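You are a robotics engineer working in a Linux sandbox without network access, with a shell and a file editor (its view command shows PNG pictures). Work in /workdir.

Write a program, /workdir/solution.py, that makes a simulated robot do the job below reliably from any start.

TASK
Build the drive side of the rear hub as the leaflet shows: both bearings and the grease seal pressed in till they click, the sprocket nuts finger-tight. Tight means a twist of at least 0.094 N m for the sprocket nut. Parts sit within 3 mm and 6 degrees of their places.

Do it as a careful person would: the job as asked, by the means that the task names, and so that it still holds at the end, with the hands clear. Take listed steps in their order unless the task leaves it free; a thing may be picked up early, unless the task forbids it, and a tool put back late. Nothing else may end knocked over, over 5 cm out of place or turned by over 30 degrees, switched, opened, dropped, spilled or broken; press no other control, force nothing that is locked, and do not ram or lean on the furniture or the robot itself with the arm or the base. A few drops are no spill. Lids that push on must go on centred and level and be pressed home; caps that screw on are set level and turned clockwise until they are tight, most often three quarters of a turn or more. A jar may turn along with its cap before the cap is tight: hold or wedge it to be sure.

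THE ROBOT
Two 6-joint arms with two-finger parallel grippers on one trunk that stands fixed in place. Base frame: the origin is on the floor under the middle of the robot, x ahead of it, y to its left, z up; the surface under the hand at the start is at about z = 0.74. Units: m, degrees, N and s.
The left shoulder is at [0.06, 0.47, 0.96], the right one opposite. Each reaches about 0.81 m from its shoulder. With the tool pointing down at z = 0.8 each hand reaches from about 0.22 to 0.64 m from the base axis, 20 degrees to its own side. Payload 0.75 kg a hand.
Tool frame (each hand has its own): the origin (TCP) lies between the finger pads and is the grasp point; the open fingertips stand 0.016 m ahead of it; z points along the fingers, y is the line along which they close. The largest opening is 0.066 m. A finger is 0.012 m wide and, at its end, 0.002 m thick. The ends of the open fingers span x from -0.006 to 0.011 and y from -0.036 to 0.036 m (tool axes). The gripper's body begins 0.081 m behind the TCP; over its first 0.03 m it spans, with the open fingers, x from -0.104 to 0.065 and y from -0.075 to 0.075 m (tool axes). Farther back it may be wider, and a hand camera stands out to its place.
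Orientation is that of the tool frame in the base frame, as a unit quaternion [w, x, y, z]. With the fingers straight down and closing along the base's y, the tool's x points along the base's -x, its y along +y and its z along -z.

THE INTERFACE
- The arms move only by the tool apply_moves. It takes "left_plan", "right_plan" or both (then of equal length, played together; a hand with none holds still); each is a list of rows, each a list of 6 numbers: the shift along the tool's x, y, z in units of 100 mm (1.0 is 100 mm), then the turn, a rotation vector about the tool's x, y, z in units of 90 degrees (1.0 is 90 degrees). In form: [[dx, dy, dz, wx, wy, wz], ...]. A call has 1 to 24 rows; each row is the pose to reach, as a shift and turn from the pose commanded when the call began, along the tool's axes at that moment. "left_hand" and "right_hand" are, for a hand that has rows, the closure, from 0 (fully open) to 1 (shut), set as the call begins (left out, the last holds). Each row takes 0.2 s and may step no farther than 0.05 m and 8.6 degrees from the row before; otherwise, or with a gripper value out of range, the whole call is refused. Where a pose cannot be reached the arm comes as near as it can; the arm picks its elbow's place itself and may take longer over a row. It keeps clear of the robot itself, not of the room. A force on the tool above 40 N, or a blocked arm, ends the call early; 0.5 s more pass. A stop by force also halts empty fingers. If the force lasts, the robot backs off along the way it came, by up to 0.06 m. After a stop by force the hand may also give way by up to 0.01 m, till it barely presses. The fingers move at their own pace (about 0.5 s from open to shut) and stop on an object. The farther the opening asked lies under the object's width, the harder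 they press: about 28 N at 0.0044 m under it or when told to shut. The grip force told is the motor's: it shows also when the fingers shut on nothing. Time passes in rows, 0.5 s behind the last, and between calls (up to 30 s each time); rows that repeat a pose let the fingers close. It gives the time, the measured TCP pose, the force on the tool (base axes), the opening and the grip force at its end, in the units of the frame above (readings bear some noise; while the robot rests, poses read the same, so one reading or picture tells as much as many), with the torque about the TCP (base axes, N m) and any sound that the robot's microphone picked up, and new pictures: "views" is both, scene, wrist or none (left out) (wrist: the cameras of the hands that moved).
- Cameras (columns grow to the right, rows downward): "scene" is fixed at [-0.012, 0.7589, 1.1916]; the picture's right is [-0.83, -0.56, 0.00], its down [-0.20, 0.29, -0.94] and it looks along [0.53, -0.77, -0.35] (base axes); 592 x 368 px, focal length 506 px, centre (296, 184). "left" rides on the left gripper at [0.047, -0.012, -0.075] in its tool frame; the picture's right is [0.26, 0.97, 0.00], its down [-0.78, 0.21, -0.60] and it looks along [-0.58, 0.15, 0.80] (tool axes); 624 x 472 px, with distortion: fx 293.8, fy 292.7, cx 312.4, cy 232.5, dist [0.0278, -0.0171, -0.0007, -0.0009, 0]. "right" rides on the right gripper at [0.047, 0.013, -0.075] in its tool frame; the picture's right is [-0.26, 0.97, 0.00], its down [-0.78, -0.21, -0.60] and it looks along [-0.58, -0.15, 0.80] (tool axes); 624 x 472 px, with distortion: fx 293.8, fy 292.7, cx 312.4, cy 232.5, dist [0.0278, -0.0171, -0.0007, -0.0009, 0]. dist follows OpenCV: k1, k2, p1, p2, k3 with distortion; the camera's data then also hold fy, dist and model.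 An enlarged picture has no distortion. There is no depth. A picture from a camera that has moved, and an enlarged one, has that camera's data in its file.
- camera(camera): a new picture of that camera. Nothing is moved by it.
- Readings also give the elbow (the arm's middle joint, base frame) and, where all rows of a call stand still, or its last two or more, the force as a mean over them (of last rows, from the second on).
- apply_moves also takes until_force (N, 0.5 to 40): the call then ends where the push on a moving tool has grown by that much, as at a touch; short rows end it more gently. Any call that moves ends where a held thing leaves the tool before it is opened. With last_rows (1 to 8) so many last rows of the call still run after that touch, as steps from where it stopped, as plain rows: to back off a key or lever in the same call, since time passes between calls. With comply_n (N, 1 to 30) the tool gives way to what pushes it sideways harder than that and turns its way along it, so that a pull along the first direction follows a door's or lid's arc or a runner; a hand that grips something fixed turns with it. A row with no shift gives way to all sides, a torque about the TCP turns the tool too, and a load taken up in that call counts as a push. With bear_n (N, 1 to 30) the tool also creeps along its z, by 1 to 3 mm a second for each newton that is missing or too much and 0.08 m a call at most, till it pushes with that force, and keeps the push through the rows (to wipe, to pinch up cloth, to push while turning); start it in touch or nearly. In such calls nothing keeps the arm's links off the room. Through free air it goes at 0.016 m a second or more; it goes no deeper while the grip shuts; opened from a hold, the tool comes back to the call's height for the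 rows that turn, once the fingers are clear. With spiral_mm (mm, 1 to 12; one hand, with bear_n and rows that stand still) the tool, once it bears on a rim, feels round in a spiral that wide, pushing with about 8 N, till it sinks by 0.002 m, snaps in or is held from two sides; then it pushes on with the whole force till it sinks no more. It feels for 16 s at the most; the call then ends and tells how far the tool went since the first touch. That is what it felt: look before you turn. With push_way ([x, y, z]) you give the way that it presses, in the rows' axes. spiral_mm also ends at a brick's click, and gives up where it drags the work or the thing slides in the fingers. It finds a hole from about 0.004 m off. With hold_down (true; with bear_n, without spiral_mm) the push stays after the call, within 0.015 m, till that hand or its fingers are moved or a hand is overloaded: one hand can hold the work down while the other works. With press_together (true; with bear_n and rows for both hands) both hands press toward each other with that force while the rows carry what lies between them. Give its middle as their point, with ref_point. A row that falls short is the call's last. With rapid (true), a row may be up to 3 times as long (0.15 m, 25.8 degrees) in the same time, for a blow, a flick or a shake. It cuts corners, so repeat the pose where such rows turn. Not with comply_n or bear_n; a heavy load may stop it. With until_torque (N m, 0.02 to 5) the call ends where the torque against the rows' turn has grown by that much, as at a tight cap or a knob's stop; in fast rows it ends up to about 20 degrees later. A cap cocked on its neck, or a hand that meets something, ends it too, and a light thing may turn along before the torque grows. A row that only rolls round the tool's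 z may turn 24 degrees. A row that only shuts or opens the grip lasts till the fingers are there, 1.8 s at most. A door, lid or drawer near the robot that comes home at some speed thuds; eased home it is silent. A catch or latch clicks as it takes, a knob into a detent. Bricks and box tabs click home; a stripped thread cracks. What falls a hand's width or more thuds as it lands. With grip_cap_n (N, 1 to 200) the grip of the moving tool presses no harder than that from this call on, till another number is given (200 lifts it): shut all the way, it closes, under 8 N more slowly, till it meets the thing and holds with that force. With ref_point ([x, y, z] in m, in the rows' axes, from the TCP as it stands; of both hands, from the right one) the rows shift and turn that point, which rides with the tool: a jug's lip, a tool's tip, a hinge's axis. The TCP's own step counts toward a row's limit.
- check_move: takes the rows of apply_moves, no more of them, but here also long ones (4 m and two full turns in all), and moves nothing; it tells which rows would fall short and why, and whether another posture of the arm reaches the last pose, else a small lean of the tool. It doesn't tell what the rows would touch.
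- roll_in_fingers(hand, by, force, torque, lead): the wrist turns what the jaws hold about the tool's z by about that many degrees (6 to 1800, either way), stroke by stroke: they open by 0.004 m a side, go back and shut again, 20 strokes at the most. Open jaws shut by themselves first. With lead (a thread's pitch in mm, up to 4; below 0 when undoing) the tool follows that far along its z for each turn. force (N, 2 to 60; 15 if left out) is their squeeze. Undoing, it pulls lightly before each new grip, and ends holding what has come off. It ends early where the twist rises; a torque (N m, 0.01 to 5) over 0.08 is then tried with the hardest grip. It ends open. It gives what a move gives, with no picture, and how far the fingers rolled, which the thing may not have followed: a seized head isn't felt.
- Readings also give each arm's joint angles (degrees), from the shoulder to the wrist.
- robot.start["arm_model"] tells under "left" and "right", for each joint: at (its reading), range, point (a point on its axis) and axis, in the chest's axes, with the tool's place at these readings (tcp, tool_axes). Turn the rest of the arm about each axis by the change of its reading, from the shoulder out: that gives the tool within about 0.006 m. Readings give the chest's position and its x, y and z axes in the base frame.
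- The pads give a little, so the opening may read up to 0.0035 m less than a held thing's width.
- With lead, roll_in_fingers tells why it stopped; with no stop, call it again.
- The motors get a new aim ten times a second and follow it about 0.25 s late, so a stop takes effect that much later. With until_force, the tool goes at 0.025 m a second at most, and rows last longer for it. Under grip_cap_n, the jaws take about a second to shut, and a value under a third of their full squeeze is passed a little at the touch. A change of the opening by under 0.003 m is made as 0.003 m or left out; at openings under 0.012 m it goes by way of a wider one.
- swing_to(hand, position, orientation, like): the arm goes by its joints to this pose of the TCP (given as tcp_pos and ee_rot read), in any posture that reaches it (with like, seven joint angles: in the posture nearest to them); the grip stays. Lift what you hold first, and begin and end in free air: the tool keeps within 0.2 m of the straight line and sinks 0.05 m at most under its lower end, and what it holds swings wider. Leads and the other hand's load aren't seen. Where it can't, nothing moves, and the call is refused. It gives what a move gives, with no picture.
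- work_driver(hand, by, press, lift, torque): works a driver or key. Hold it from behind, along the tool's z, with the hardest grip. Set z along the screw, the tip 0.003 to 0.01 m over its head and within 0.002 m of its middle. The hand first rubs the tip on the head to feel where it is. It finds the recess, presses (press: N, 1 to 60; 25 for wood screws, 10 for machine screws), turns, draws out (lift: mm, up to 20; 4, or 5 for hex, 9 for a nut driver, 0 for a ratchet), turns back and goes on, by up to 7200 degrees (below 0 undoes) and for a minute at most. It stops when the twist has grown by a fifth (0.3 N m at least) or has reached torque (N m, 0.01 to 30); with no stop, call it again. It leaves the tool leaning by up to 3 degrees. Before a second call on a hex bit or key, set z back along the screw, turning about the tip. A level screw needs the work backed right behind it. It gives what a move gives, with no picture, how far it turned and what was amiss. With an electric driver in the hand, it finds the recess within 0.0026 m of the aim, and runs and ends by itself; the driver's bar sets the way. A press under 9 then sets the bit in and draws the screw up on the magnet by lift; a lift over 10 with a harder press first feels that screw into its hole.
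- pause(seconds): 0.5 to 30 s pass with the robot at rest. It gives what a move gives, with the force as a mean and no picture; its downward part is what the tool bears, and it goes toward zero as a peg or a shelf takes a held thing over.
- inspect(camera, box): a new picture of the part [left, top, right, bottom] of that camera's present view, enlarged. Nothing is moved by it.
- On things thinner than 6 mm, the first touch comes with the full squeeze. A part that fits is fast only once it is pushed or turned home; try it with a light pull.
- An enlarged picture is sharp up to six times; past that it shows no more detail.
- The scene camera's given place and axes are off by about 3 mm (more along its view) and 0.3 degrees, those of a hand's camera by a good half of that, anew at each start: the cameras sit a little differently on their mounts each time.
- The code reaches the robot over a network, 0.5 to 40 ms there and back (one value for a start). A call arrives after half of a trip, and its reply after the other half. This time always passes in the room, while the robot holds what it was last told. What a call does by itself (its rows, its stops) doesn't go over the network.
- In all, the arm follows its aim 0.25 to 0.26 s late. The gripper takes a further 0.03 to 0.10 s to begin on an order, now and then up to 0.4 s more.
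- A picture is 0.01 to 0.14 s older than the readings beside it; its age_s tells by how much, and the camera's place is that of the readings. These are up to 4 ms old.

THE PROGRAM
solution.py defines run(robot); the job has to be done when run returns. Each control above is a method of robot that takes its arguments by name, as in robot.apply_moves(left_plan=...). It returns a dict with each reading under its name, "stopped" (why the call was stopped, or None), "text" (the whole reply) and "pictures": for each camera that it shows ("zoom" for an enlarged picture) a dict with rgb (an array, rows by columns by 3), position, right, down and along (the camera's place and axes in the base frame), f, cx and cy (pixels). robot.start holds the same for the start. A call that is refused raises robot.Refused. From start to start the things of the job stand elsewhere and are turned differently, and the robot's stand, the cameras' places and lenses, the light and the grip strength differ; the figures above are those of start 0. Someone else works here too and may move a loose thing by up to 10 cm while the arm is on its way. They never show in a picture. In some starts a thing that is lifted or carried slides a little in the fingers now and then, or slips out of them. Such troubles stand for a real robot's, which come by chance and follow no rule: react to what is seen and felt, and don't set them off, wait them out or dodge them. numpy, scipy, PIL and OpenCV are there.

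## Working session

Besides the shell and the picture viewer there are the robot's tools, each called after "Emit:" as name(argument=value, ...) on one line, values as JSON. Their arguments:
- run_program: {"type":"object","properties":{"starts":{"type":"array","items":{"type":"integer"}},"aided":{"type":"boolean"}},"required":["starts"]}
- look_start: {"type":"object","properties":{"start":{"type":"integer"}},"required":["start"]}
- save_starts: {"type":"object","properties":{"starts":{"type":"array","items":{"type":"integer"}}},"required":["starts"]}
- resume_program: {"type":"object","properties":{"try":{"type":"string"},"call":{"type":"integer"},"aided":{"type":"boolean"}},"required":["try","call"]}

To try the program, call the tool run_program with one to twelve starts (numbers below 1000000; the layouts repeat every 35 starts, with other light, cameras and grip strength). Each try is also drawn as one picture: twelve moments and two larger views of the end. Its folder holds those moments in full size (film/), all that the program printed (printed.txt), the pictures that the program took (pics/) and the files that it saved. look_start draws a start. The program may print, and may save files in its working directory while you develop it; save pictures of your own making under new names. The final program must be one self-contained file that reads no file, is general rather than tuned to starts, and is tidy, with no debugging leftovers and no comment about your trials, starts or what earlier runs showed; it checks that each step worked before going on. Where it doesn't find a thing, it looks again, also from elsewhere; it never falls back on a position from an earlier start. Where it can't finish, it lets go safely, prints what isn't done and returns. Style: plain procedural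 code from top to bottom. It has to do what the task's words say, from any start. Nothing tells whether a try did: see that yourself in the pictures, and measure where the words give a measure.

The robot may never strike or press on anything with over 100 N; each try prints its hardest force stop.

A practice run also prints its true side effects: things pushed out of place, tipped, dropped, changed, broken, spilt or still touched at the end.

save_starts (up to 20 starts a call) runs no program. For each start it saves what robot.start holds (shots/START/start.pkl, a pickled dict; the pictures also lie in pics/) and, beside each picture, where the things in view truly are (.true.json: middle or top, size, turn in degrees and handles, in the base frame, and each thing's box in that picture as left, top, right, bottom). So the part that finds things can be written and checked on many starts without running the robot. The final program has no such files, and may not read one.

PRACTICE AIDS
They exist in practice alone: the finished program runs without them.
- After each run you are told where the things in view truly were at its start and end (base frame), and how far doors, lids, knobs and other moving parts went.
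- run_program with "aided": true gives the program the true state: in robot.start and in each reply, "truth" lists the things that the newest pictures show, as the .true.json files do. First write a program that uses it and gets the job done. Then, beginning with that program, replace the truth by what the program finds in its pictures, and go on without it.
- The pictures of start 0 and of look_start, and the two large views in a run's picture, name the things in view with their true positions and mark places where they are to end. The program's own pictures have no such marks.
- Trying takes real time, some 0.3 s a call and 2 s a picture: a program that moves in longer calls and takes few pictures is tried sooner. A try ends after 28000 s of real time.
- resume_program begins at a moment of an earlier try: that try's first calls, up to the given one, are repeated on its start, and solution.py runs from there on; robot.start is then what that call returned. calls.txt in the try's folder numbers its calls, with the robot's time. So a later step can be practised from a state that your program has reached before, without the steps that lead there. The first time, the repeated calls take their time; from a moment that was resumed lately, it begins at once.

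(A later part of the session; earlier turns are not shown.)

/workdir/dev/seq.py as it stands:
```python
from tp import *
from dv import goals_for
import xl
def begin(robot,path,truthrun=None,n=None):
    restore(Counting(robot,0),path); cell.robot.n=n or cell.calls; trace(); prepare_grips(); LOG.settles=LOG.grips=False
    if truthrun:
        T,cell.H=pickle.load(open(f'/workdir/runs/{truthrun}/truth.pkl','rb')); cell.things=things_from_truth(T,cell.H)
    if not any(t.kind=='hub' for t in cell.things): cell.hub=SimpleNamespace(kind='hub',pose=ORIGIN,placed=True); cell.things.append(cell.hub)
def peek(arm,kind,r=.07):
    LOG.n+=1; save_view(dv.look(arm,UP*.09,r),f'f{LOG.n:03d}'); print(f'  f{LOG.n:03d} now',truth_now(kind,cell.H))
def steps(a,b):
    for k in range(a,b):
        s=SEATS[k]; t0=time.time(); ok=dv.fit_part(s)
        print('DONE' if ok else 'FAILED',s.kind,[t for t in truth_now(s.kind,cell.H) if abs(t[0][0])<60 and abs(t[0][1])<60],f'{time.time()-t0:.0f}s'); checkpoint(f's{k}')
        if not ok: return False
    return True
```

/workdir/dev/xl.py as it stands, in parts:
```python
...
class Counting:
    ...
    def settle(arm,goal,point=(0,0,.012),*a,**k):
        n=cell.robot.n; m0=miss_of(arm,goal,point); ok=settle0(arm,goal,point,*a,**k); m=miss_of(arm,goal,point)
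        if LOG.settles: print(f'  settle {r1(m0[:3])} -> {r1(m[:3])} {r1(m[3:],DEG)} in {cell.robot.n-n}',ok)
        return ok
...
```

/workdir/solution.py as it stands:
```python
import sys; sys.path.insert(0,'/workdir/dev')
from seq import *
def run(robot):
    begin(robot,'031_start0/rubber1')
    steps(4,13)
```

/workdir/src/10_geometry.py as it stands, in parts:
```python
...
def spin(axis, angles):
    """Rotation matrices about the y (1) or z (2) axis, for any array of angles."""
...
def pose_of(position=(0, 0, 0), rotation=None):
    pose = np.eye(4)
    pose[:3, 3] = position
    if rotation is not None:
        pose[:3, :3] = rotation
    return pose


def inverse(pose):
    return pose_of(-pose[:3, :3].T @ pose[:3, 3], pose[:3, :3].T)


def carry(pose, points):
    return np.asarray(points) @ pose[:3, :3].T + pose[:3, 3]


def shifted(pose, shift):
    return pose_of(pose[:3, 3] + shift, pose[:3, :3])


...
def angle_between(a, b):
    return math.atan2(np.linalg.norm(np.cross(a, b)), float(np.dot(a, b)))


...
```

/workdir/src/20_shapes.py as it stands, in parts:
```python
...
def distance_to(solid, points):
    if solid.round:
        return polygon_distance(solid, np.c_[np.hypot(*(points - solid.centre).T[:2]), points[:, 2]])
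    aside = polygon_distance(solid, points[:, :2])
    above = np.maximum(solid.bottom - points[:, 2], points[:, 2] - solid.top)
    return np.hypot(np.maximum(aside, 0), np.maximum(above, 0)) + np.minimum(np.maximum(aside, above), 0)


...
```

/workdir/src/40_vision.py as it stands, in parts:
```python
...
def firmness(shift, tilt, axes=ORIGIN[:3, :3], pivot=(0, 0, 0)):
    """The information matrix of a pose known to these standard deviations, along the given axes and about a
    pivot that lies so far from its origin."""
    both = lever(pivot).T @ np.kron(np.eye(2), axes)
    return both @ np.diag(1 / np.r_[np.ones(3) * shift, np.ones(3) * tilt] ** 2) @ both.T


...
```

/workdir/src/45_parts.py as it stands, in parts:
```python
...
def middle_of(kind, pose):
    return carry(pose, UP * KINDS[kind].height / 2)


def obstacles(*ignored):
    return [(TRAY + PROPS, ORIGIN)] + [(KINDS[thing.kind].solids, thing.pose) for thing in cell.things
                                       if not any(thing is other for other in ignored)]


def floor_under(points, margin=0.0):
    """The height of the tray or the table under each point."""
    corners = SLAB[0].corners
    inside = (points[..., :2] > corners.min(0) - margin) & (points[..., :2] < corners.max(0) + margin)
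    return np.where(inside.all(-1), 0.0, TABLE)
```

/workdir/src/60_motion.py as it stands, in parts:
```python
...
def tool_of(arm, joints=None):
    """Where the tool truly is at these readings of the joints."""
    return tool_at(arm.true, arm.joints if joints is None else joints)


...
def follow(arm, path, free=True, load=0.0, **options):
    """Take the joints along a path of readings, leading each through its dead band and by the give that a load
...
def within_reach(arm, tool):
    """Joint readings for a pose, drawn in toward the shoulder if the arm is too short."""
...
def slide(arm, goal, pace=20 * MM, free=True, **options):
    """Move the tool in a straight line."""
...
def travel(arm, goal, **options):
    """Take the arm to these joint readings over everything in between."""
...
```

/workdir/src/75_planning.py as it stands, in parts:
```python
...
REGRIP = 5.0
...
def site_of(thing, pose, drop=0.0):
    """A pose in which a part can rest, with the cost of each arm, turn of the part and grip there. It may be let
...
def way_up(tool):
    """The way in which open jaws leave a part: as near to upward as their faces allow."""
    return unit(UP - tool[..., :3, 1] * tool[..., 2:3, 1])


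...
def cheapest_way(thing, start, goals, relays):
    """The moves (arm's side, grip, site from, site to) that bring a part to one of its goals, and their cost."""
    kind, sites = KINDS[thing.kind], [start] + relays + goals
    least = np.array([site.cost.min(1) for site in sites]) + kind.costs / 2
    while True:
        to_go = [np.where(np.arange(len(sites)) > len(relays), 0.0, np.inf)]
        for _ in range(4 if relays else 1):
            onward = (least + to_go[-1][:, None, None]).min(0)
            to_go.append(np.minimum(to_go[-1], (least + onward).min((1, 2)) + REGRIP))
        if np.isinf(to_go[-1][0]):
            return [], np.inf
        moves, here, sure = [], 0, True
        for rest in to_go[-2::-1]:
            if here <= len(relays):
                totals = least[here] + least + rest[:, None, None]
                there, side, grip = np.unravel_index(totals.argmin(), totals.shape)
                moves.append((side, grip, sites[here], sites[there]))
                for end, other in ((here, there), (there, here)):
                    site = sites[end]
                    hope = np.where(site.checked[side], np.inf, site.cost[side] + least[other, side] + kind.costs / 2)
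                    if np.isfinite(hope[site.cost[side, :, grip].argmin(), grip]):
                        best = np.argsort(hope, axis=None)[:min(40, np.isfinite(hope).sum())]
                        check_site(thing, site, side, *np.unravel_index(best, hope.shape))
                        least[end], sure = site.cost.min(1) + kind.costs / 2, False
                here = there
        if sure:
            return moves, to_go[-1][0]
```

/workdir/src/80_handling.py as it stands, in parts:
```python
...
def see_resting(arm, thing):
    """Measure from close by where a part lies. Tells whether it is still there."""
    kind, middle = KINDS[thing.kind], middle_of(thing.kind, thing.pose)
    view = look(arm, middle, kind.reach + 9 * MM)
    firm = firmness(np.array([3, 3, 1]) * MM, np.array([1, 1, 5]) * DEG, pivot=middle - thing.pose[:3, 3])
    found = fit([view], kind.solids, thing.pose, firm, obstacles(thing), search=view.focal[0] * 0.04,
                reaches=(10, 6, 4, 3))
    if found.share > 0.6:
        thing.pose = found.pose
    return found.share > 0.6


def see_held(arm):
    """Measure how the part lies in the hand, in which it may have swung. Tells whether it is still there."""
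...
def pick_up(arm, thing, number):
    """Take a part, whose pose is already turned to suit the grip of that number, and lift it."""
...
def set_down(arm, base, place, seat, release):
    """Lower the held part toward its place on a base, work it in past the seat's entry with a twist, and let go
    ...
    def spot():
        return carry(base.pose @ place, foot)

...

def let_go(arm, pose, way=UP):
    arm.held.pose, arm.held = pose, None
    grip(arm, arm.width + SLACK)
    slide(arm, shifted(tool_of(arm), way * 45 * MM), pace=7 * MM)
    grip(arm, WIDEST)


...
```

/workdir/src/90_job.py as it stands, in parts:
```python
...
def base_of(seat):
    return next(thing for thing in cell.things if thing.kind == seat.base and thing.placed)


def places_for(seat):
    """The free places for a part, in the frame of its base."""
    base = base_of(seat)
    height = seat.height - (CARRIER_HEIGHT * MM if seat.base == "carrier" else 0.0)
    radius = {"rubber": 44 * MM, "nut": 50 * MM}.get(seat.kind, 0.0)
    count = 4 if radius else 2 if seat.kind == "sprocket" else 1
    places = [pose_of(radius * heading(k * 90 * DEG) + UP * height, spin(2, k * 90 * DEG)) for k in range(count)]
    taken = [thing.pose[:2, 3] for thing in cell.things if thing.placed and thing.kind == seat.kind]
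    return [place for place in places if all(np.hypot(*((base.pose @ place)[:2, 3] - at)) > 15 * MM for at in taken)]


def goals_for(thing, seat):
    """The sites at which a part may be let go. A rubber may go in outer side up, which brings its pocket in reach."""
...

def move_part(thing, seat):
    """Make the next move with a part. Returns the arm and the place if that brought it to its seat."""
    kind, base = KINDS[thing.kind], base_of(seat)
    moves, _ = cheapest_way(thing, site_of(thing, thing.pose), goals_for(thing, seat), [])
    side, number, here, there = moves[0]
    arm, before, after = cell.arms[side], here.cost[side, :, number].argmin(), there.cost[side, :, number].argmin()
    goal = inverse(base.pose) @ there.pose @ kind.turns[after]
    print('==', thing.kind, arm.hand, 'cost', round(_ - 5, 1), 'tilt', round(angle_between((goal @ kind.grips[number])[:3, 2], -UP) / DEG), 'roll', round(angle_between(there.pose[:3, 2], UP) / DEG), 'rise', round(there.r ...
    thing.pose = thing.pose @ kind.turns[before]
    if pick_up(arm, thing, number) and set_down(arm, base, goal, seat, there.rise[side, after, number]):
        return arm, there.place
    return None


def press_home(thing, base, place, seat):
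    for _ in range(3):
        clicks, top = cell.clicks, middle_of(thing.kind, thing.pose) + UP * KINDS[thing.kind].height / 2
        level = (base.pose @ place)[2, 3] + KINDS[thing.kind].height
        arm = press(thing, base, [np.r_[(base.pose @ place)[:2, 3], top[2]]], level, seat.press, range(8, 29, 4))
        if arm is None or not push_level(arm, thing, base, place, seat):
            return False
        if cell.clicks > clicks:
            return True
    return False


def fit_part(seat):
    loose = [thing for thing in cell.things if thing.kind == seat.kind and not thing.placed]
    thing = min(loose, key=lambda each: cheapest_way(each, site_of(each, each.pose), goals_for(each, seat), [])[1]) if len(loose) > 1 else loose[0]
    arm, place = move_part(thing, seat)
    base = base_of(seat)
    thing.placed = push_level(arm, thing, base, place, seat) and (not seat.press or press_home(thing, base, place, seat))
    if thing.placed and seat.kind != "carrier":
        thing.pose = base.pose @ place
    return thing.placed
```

```bash
cd /workdir; cat >> src/75_planning.py <<'E'


def rested(kind, rotation, spot):
    """The pose of a part that is turned so and touches the tray or the table with its middle over a spot."""
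    pose = pose_of(np.r_[spot[:2], 0], rotation) @ pose_of(-UP * kind.height / 2)
    points = carry(pose, kind.skin)
    return shifted(pose, -UP * (points[:, 2] - floor_under(points)).min())


def free_spots(thing, count):
    """Places on the tray with room for a part, far from each other and best near to both arms."""
    kind = KINDS[thing.kind]
    (x0, y0), (x1, y1) = SLAB[0].corners.min(0) + kind.reach + 8 * MM, SLAB[0].corners.max(0) - kind.reach - 8 * MM
    spots = np.stack(np.meshgrid(np.arange(x0, x1, 10 * MM), np.arange(y0, y1, 10 * MM), [0.0]), -1).reshape(-1, 3)
    column = np.array([3, 12, 21, 50])[:, None] * MM * UP
    room = np.full(len(spots), 0.1)
    for solids, pose in obstacles(thing):
        for solid in solids:
            near = np.linalg.norm(spots - carry(pose, solid.points).mean(0), axis=1) < 0.25
            points = carry(inverse(pose), (spots[near, None] + column).reshape(-1, 3))
            room[near] = np.minimum(room[near], distance_to(solid, points).reshape(-1, len(column)).min(1))
    room -= kind.radius
    farthest = np.max([np.linalg.norm(spots - arm.true.shoulder, axis=1) for arm in cell.arms], 0)
    worth, chosen = np.where(room > 5 * MM, 3 * np.minimum(room, 30 * MM) - farthest, -np.inf), []
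    while len(chosen) < count and np.isfinite(worth.max()):
        chosen.append(spots[worth.argmax()])
        worth[np.linalg.norm(spots - chosen[-1], axis=1) < 45 * MM] = -np.inf
    return chosen


def relays_for(thing):
    kind = KINDS[thing.kind]
    yaws = np.arange(0, 360 / kind.folds, 20) * DEG if kind.folds else [0.0]
    return [site_of(thing, rested(kind, spin(2, yaw), spot)) for spot in free_spots(thing, 10) for yaw in yaws]
E
python3 - <<'E'
p='/workdir/src/80_handling.py'; s=open(p).read()
s=s.replace("def let_go(arm","""def put_on_tray(arm, pose):
    \"\"\"Set the held part down on the tray, and look where it has come to lie.\"\"\"
    thing = arm.held
    travel(arm, within_reach(arm, shifted(pose, UP * 25 * MM) @ inverse(arm.grasp)))
    if not see_held(arm):
        return False
    tool = pose @ inverse(arm.grasp)
    slide(arm, shifted(tool, UP * 8 * MM), pace=6 * MM)
    settle(arm, shifted(tool, UP * 6 * MM), aside=2 * MM, along=2 * MM)
    slide(arm, shifted(tool, -UP * 3 * MM), pace=2 * MM, free=False)
    follow(arm, [arm.joints], free=False)
    lying = tool_of(arm) @ arm.grasp
    let_go(arm, rested(KINDS[thing.kind], pose[:3, :3], middle_of(thing.kind, lying)), way_up(tool))
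    return see_resting(arm, thing)


def let_go(arm""")
s=s.replace("firmness(np.array([3, 3, 1]) * MM, np.array([1, 1, 5]) * DEG","firmness(np.array([3, 3, 2]) * MM, np.array([1, 1, 5]) * DEG")
s=s.replace("""    if found.share > 0.6:
        thing.pose = found.pose
    return found.share > 0.6
""","""    if found.share > 0.6:
        sunk = UP * (middle - middle_of(thing.kind, found.pose))[2]
        thing.pose, arm.true.shoulder = shifted(found.pose, sunk), arm.true.shoulder + sunk
    return found.share > 0.6
""")
open(p,'w').write(s)
p='/workdir/src/90_job.py'; s=open(p).read()
a=s.index("def move_part"); b=s.index("def press_home")
s=s[:a]+'''def way_for(thing, seat):
    """The moves that bring a part to its seat, by way of the tray if they must, and their cost."""
    start, goals = site_of(thing, thing.pose), goals_for(thing, seat)
    moves, cost = cheapest_way(thing, start, goals, [])
    return (moves, cost) if cost < REGRIP + 5 else cheapest_way(thing, start, goals, relays_for(thing))


def move_part(thing, seat, move):
    """Make a move with a part. Returns the arm and the place if that brought it to its seat."""
    kind, base = KINDS[thing.kind], base_of(seat)
    side, number, here, there = move
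    arm, before, after = cell.arms[side], here.cost[side, :, number].argmin(), there.cost[side, :, number].argmin()
    goal = there.pose @ kind.turns[after]
    print('==', thing.kind, arm.hand, np.round(goal[:3, 3] / MM), 'cost', round(here.cost[side, before, number], 1), round(there.cost[side, after, number], 1), 'tilt', round(angle_between((goal @ kind.grips[number])[:3, 2], -UP) / DEG), 'roll', round(angle_between(there.pose[:3, 2], UP) / DEG), 'rise', round(there.rise[side, after, number] / MM))
    thing.pose = thing.pose @ kind.turns[before]
    assert pick_up(arm, thing, number)
    if not hasattr(there, "place"):
        assert put_on_tray(arm, goal)
        return None
    assert set_down(arm, base, inverse(base.pose) @ goal, seat, there.rise[side, after, number])
    return arm, there.place


'''+s[b:]
a=s.index("    thing = min(loose"); b=s.index("    base = base_of(seat)\n    thing.placed")
s=s[:a]+'''    while True:
        (moves, _), thing = min(((way_for(each, seat), each) for each in loose), key=lambda choice: choice[0][1])
        done, loose = move_part(thing, seat, moves[0]), [thing]
        if done:
            break
    arm, place = done
'''+s[b:]
open(p,'w').write(s)
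E
sed -i "s#031_start0/rubber1#032_start0/s4#; s/steps(4,13)/steps(5,13)/" solution.py
```

```text
(no output)
```

Emit:
resume_program(try="032_start0", call=217, aided=true)

```text
start 0: the program crashed; ended at 379 s after 58 calls; force stops 0; side effects: none; picture: runs/033_start0/film.png
truly, at the start (base frame, m): distance tube middle [0.63, 0.356, 0.772], turned -63.0 degrees; sealing ring middle [0.6, 0.3, 0.765], turned -90.0 degrees; cush rubber middle [0.46, 0.147, 0.759], turned 121.0 degrees; cush rubber middle [0.473, 0.337, 0.759], turned -98.0 degrees; cush rubber middle [0.503, 0.24, 0.759], turned 101.0 degrees; cush rubber middle [0.393, 0.245, 0.759], turned 92.0 degrees; flanged sleeve middle [0.356, 0.146, 0.756], turned -144.0 degrees; sprocket carrier middle [0.575, -0.185, 0.769], turned -90.0 degrees; axle collar middle [0.346, 0.085, 0.759], turned 138.0 degrees; rear sprocket middle [0.423, -0.27, 0.762], turned -90.0 degrees; hub bearing middle [0.643, 0.251, 0.755], turned 49.0 degrees; carrier bearing middle [0.657, -0.305, 0.753], turned -119.0 degrees; grease seal middle [0.517, -0.301, 0.753], turned 2.0 degrees; sprocket nut middle [0.404, 0.067, 0.754], turned -90.0 degrees; sprocket nut middle [0.351, -0.093, 0.754], turned -132.0 degrees; sprocket nut middle [0.561, 0.16, 0.754], turned -86.0 degrees
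truly, at the end (base frame, m): sealing ring middle [0.589, 0.294, 0.762], turned -93.0 degrees; cush rubber middle [0.53, 0.045, 0.819], turned 91.0 degrees; cush rubber middle [0.529, -0.044, 0.819], turned -90.0 degrees; cush rubber middle [0.575, 0.001, 0.819], turned 2.0 degrees; cush rubber middle [0.486, 0.001, 0.819], turned -180.0 degrees; flanged sleeve middle [0.356, 0.146, 0.756], turned -144.0 degrees; sprocket carrier middle [0.575, -0.185, 0.769], turned -90.0 degrees; axle collar middle [0.346, 0.085, 0.759], turned 138.0 degrees; rear sprocket middle [0.423, -0.27, 0.762], turned -90.0 degrees; hub bearing middle [0.53, 0.0, 0.828], turned 33.0 degrees; carrier bearing middle [0.657, -0.305, 0.753], turned -119.0 degrees; grease seal middle [0.517, -0.301, 0.753], turned 2.0 degrees; sprocket nut middle [0.404, 0.067, 0.754], turned -90.0 degrees; sprocket nut middle [0.351, -0.093, 0.754], turned -132.0 degrees; sprocket nut middle [0.561, 0.16, 0.754], turned -86.0 degrees; bearing driver middle [0.39, 0.3, 0.78], turned -90.0 degrees
== rubber left [-143.    7.    0.] cost 0.2 0.2 tilt 12 roll 0 rise 0
== rubber right [ -0. -44.  61.] cost 0.3 2.1 tilt 27 roll 0 rise 14
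   in [-1.3  0.1 -9.5] 6.0
   rise 13.5 14.0
   seen rubber 0.93 362 [-1.4 -0.2  0.9  0.   0.2  0.1]
DONE rubber [([0.0, 45.0, 70.0], 0, 91.0), ([-1.0, -44.0, 70.0], 0, -90.0), ([45.0, 1.0, 70.0], 0, 2.0), ([-44.0, 1.0, 70.0], 0, -180.0)] 95s
CHECKPOINT s5 261
== O-ring left [ 0.  0. 80.] cost 0.5 1.4 tilt 33 roll 0 rise 4
Traceback (most recent call last):
  File "solution.py", line 5, in run
    steps(5,13)
    ~~~~~^^^^^^
  File "/workdir/dev/seq.py", line 13, in steps
    s=SEATS[k]; t0=time.time(); ok=dv.fit_part(s)
                                   ~~~~~~~~~~~^^^
  File "/workdir/src/90_job.py", line 93, in fit_part
    done, loose = move_part(thing, seat, moves[0]), [thing]
                  ~~~~~~~~~^^^^^^^^^^^^^^^^^^^^^^^
  File "/workdir/src/90_job.py", line 69, in move_part
    assert pick_up(arm, thing, number)
           ~~~~~~~^^^^^^^^^^^^^^^^^^^^
AssertionError
```

```bash
cd /workdir; wc -l src/*.py dev/*.py; cat solution.py
```

```text
   100 src/10_geometry.py
   183 src/20_shapes.py
    43 src/30_hand_shape.py
   193 src/40_vision.py
    81 src/45_parts.py
    79 src/50_arm.py
   205 src/60_motion.py
   168 src/70_looking.py
   183 src/75_planning.py
   259 src/80_handling.py
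   101 src/90_job.py
     9 dev/an.py
    37 dev/armsim.py
    44 dev/ba.py
    69 dev/ba2.py
    17 dev/bore.py
    19 dev/cam.py
    37 dev/dv.py
    52 dev/explib.py
    12 dev/fit1.py
    23 dev/fit2.py
    14 dev/fit3.py
    20 dev/fit4.py
    22 dev/flex0.py
    29 dev/flex1.py
    32 dev/flex2.py
    11 dev/hubmodel.py
    26 dev/kin.py
     9 dev/m.py
    11 dev/mnt.py
    14 dev/ortho.py
     9 dev/plot.py
    23 dev/pock.py
    17 dev/prof.py
    14 dev/rect.py
    16 dev/seq.py
    37 dev/tp.py
    60 dev/xl.py
    20 dev/zoff.py
  2298 total
import sys; sys.path.insert(0,'/workdir/dev')
from seq import *
def run(robot):
    begin(robot,'032_start0/s4')
    steps(5,13)
```

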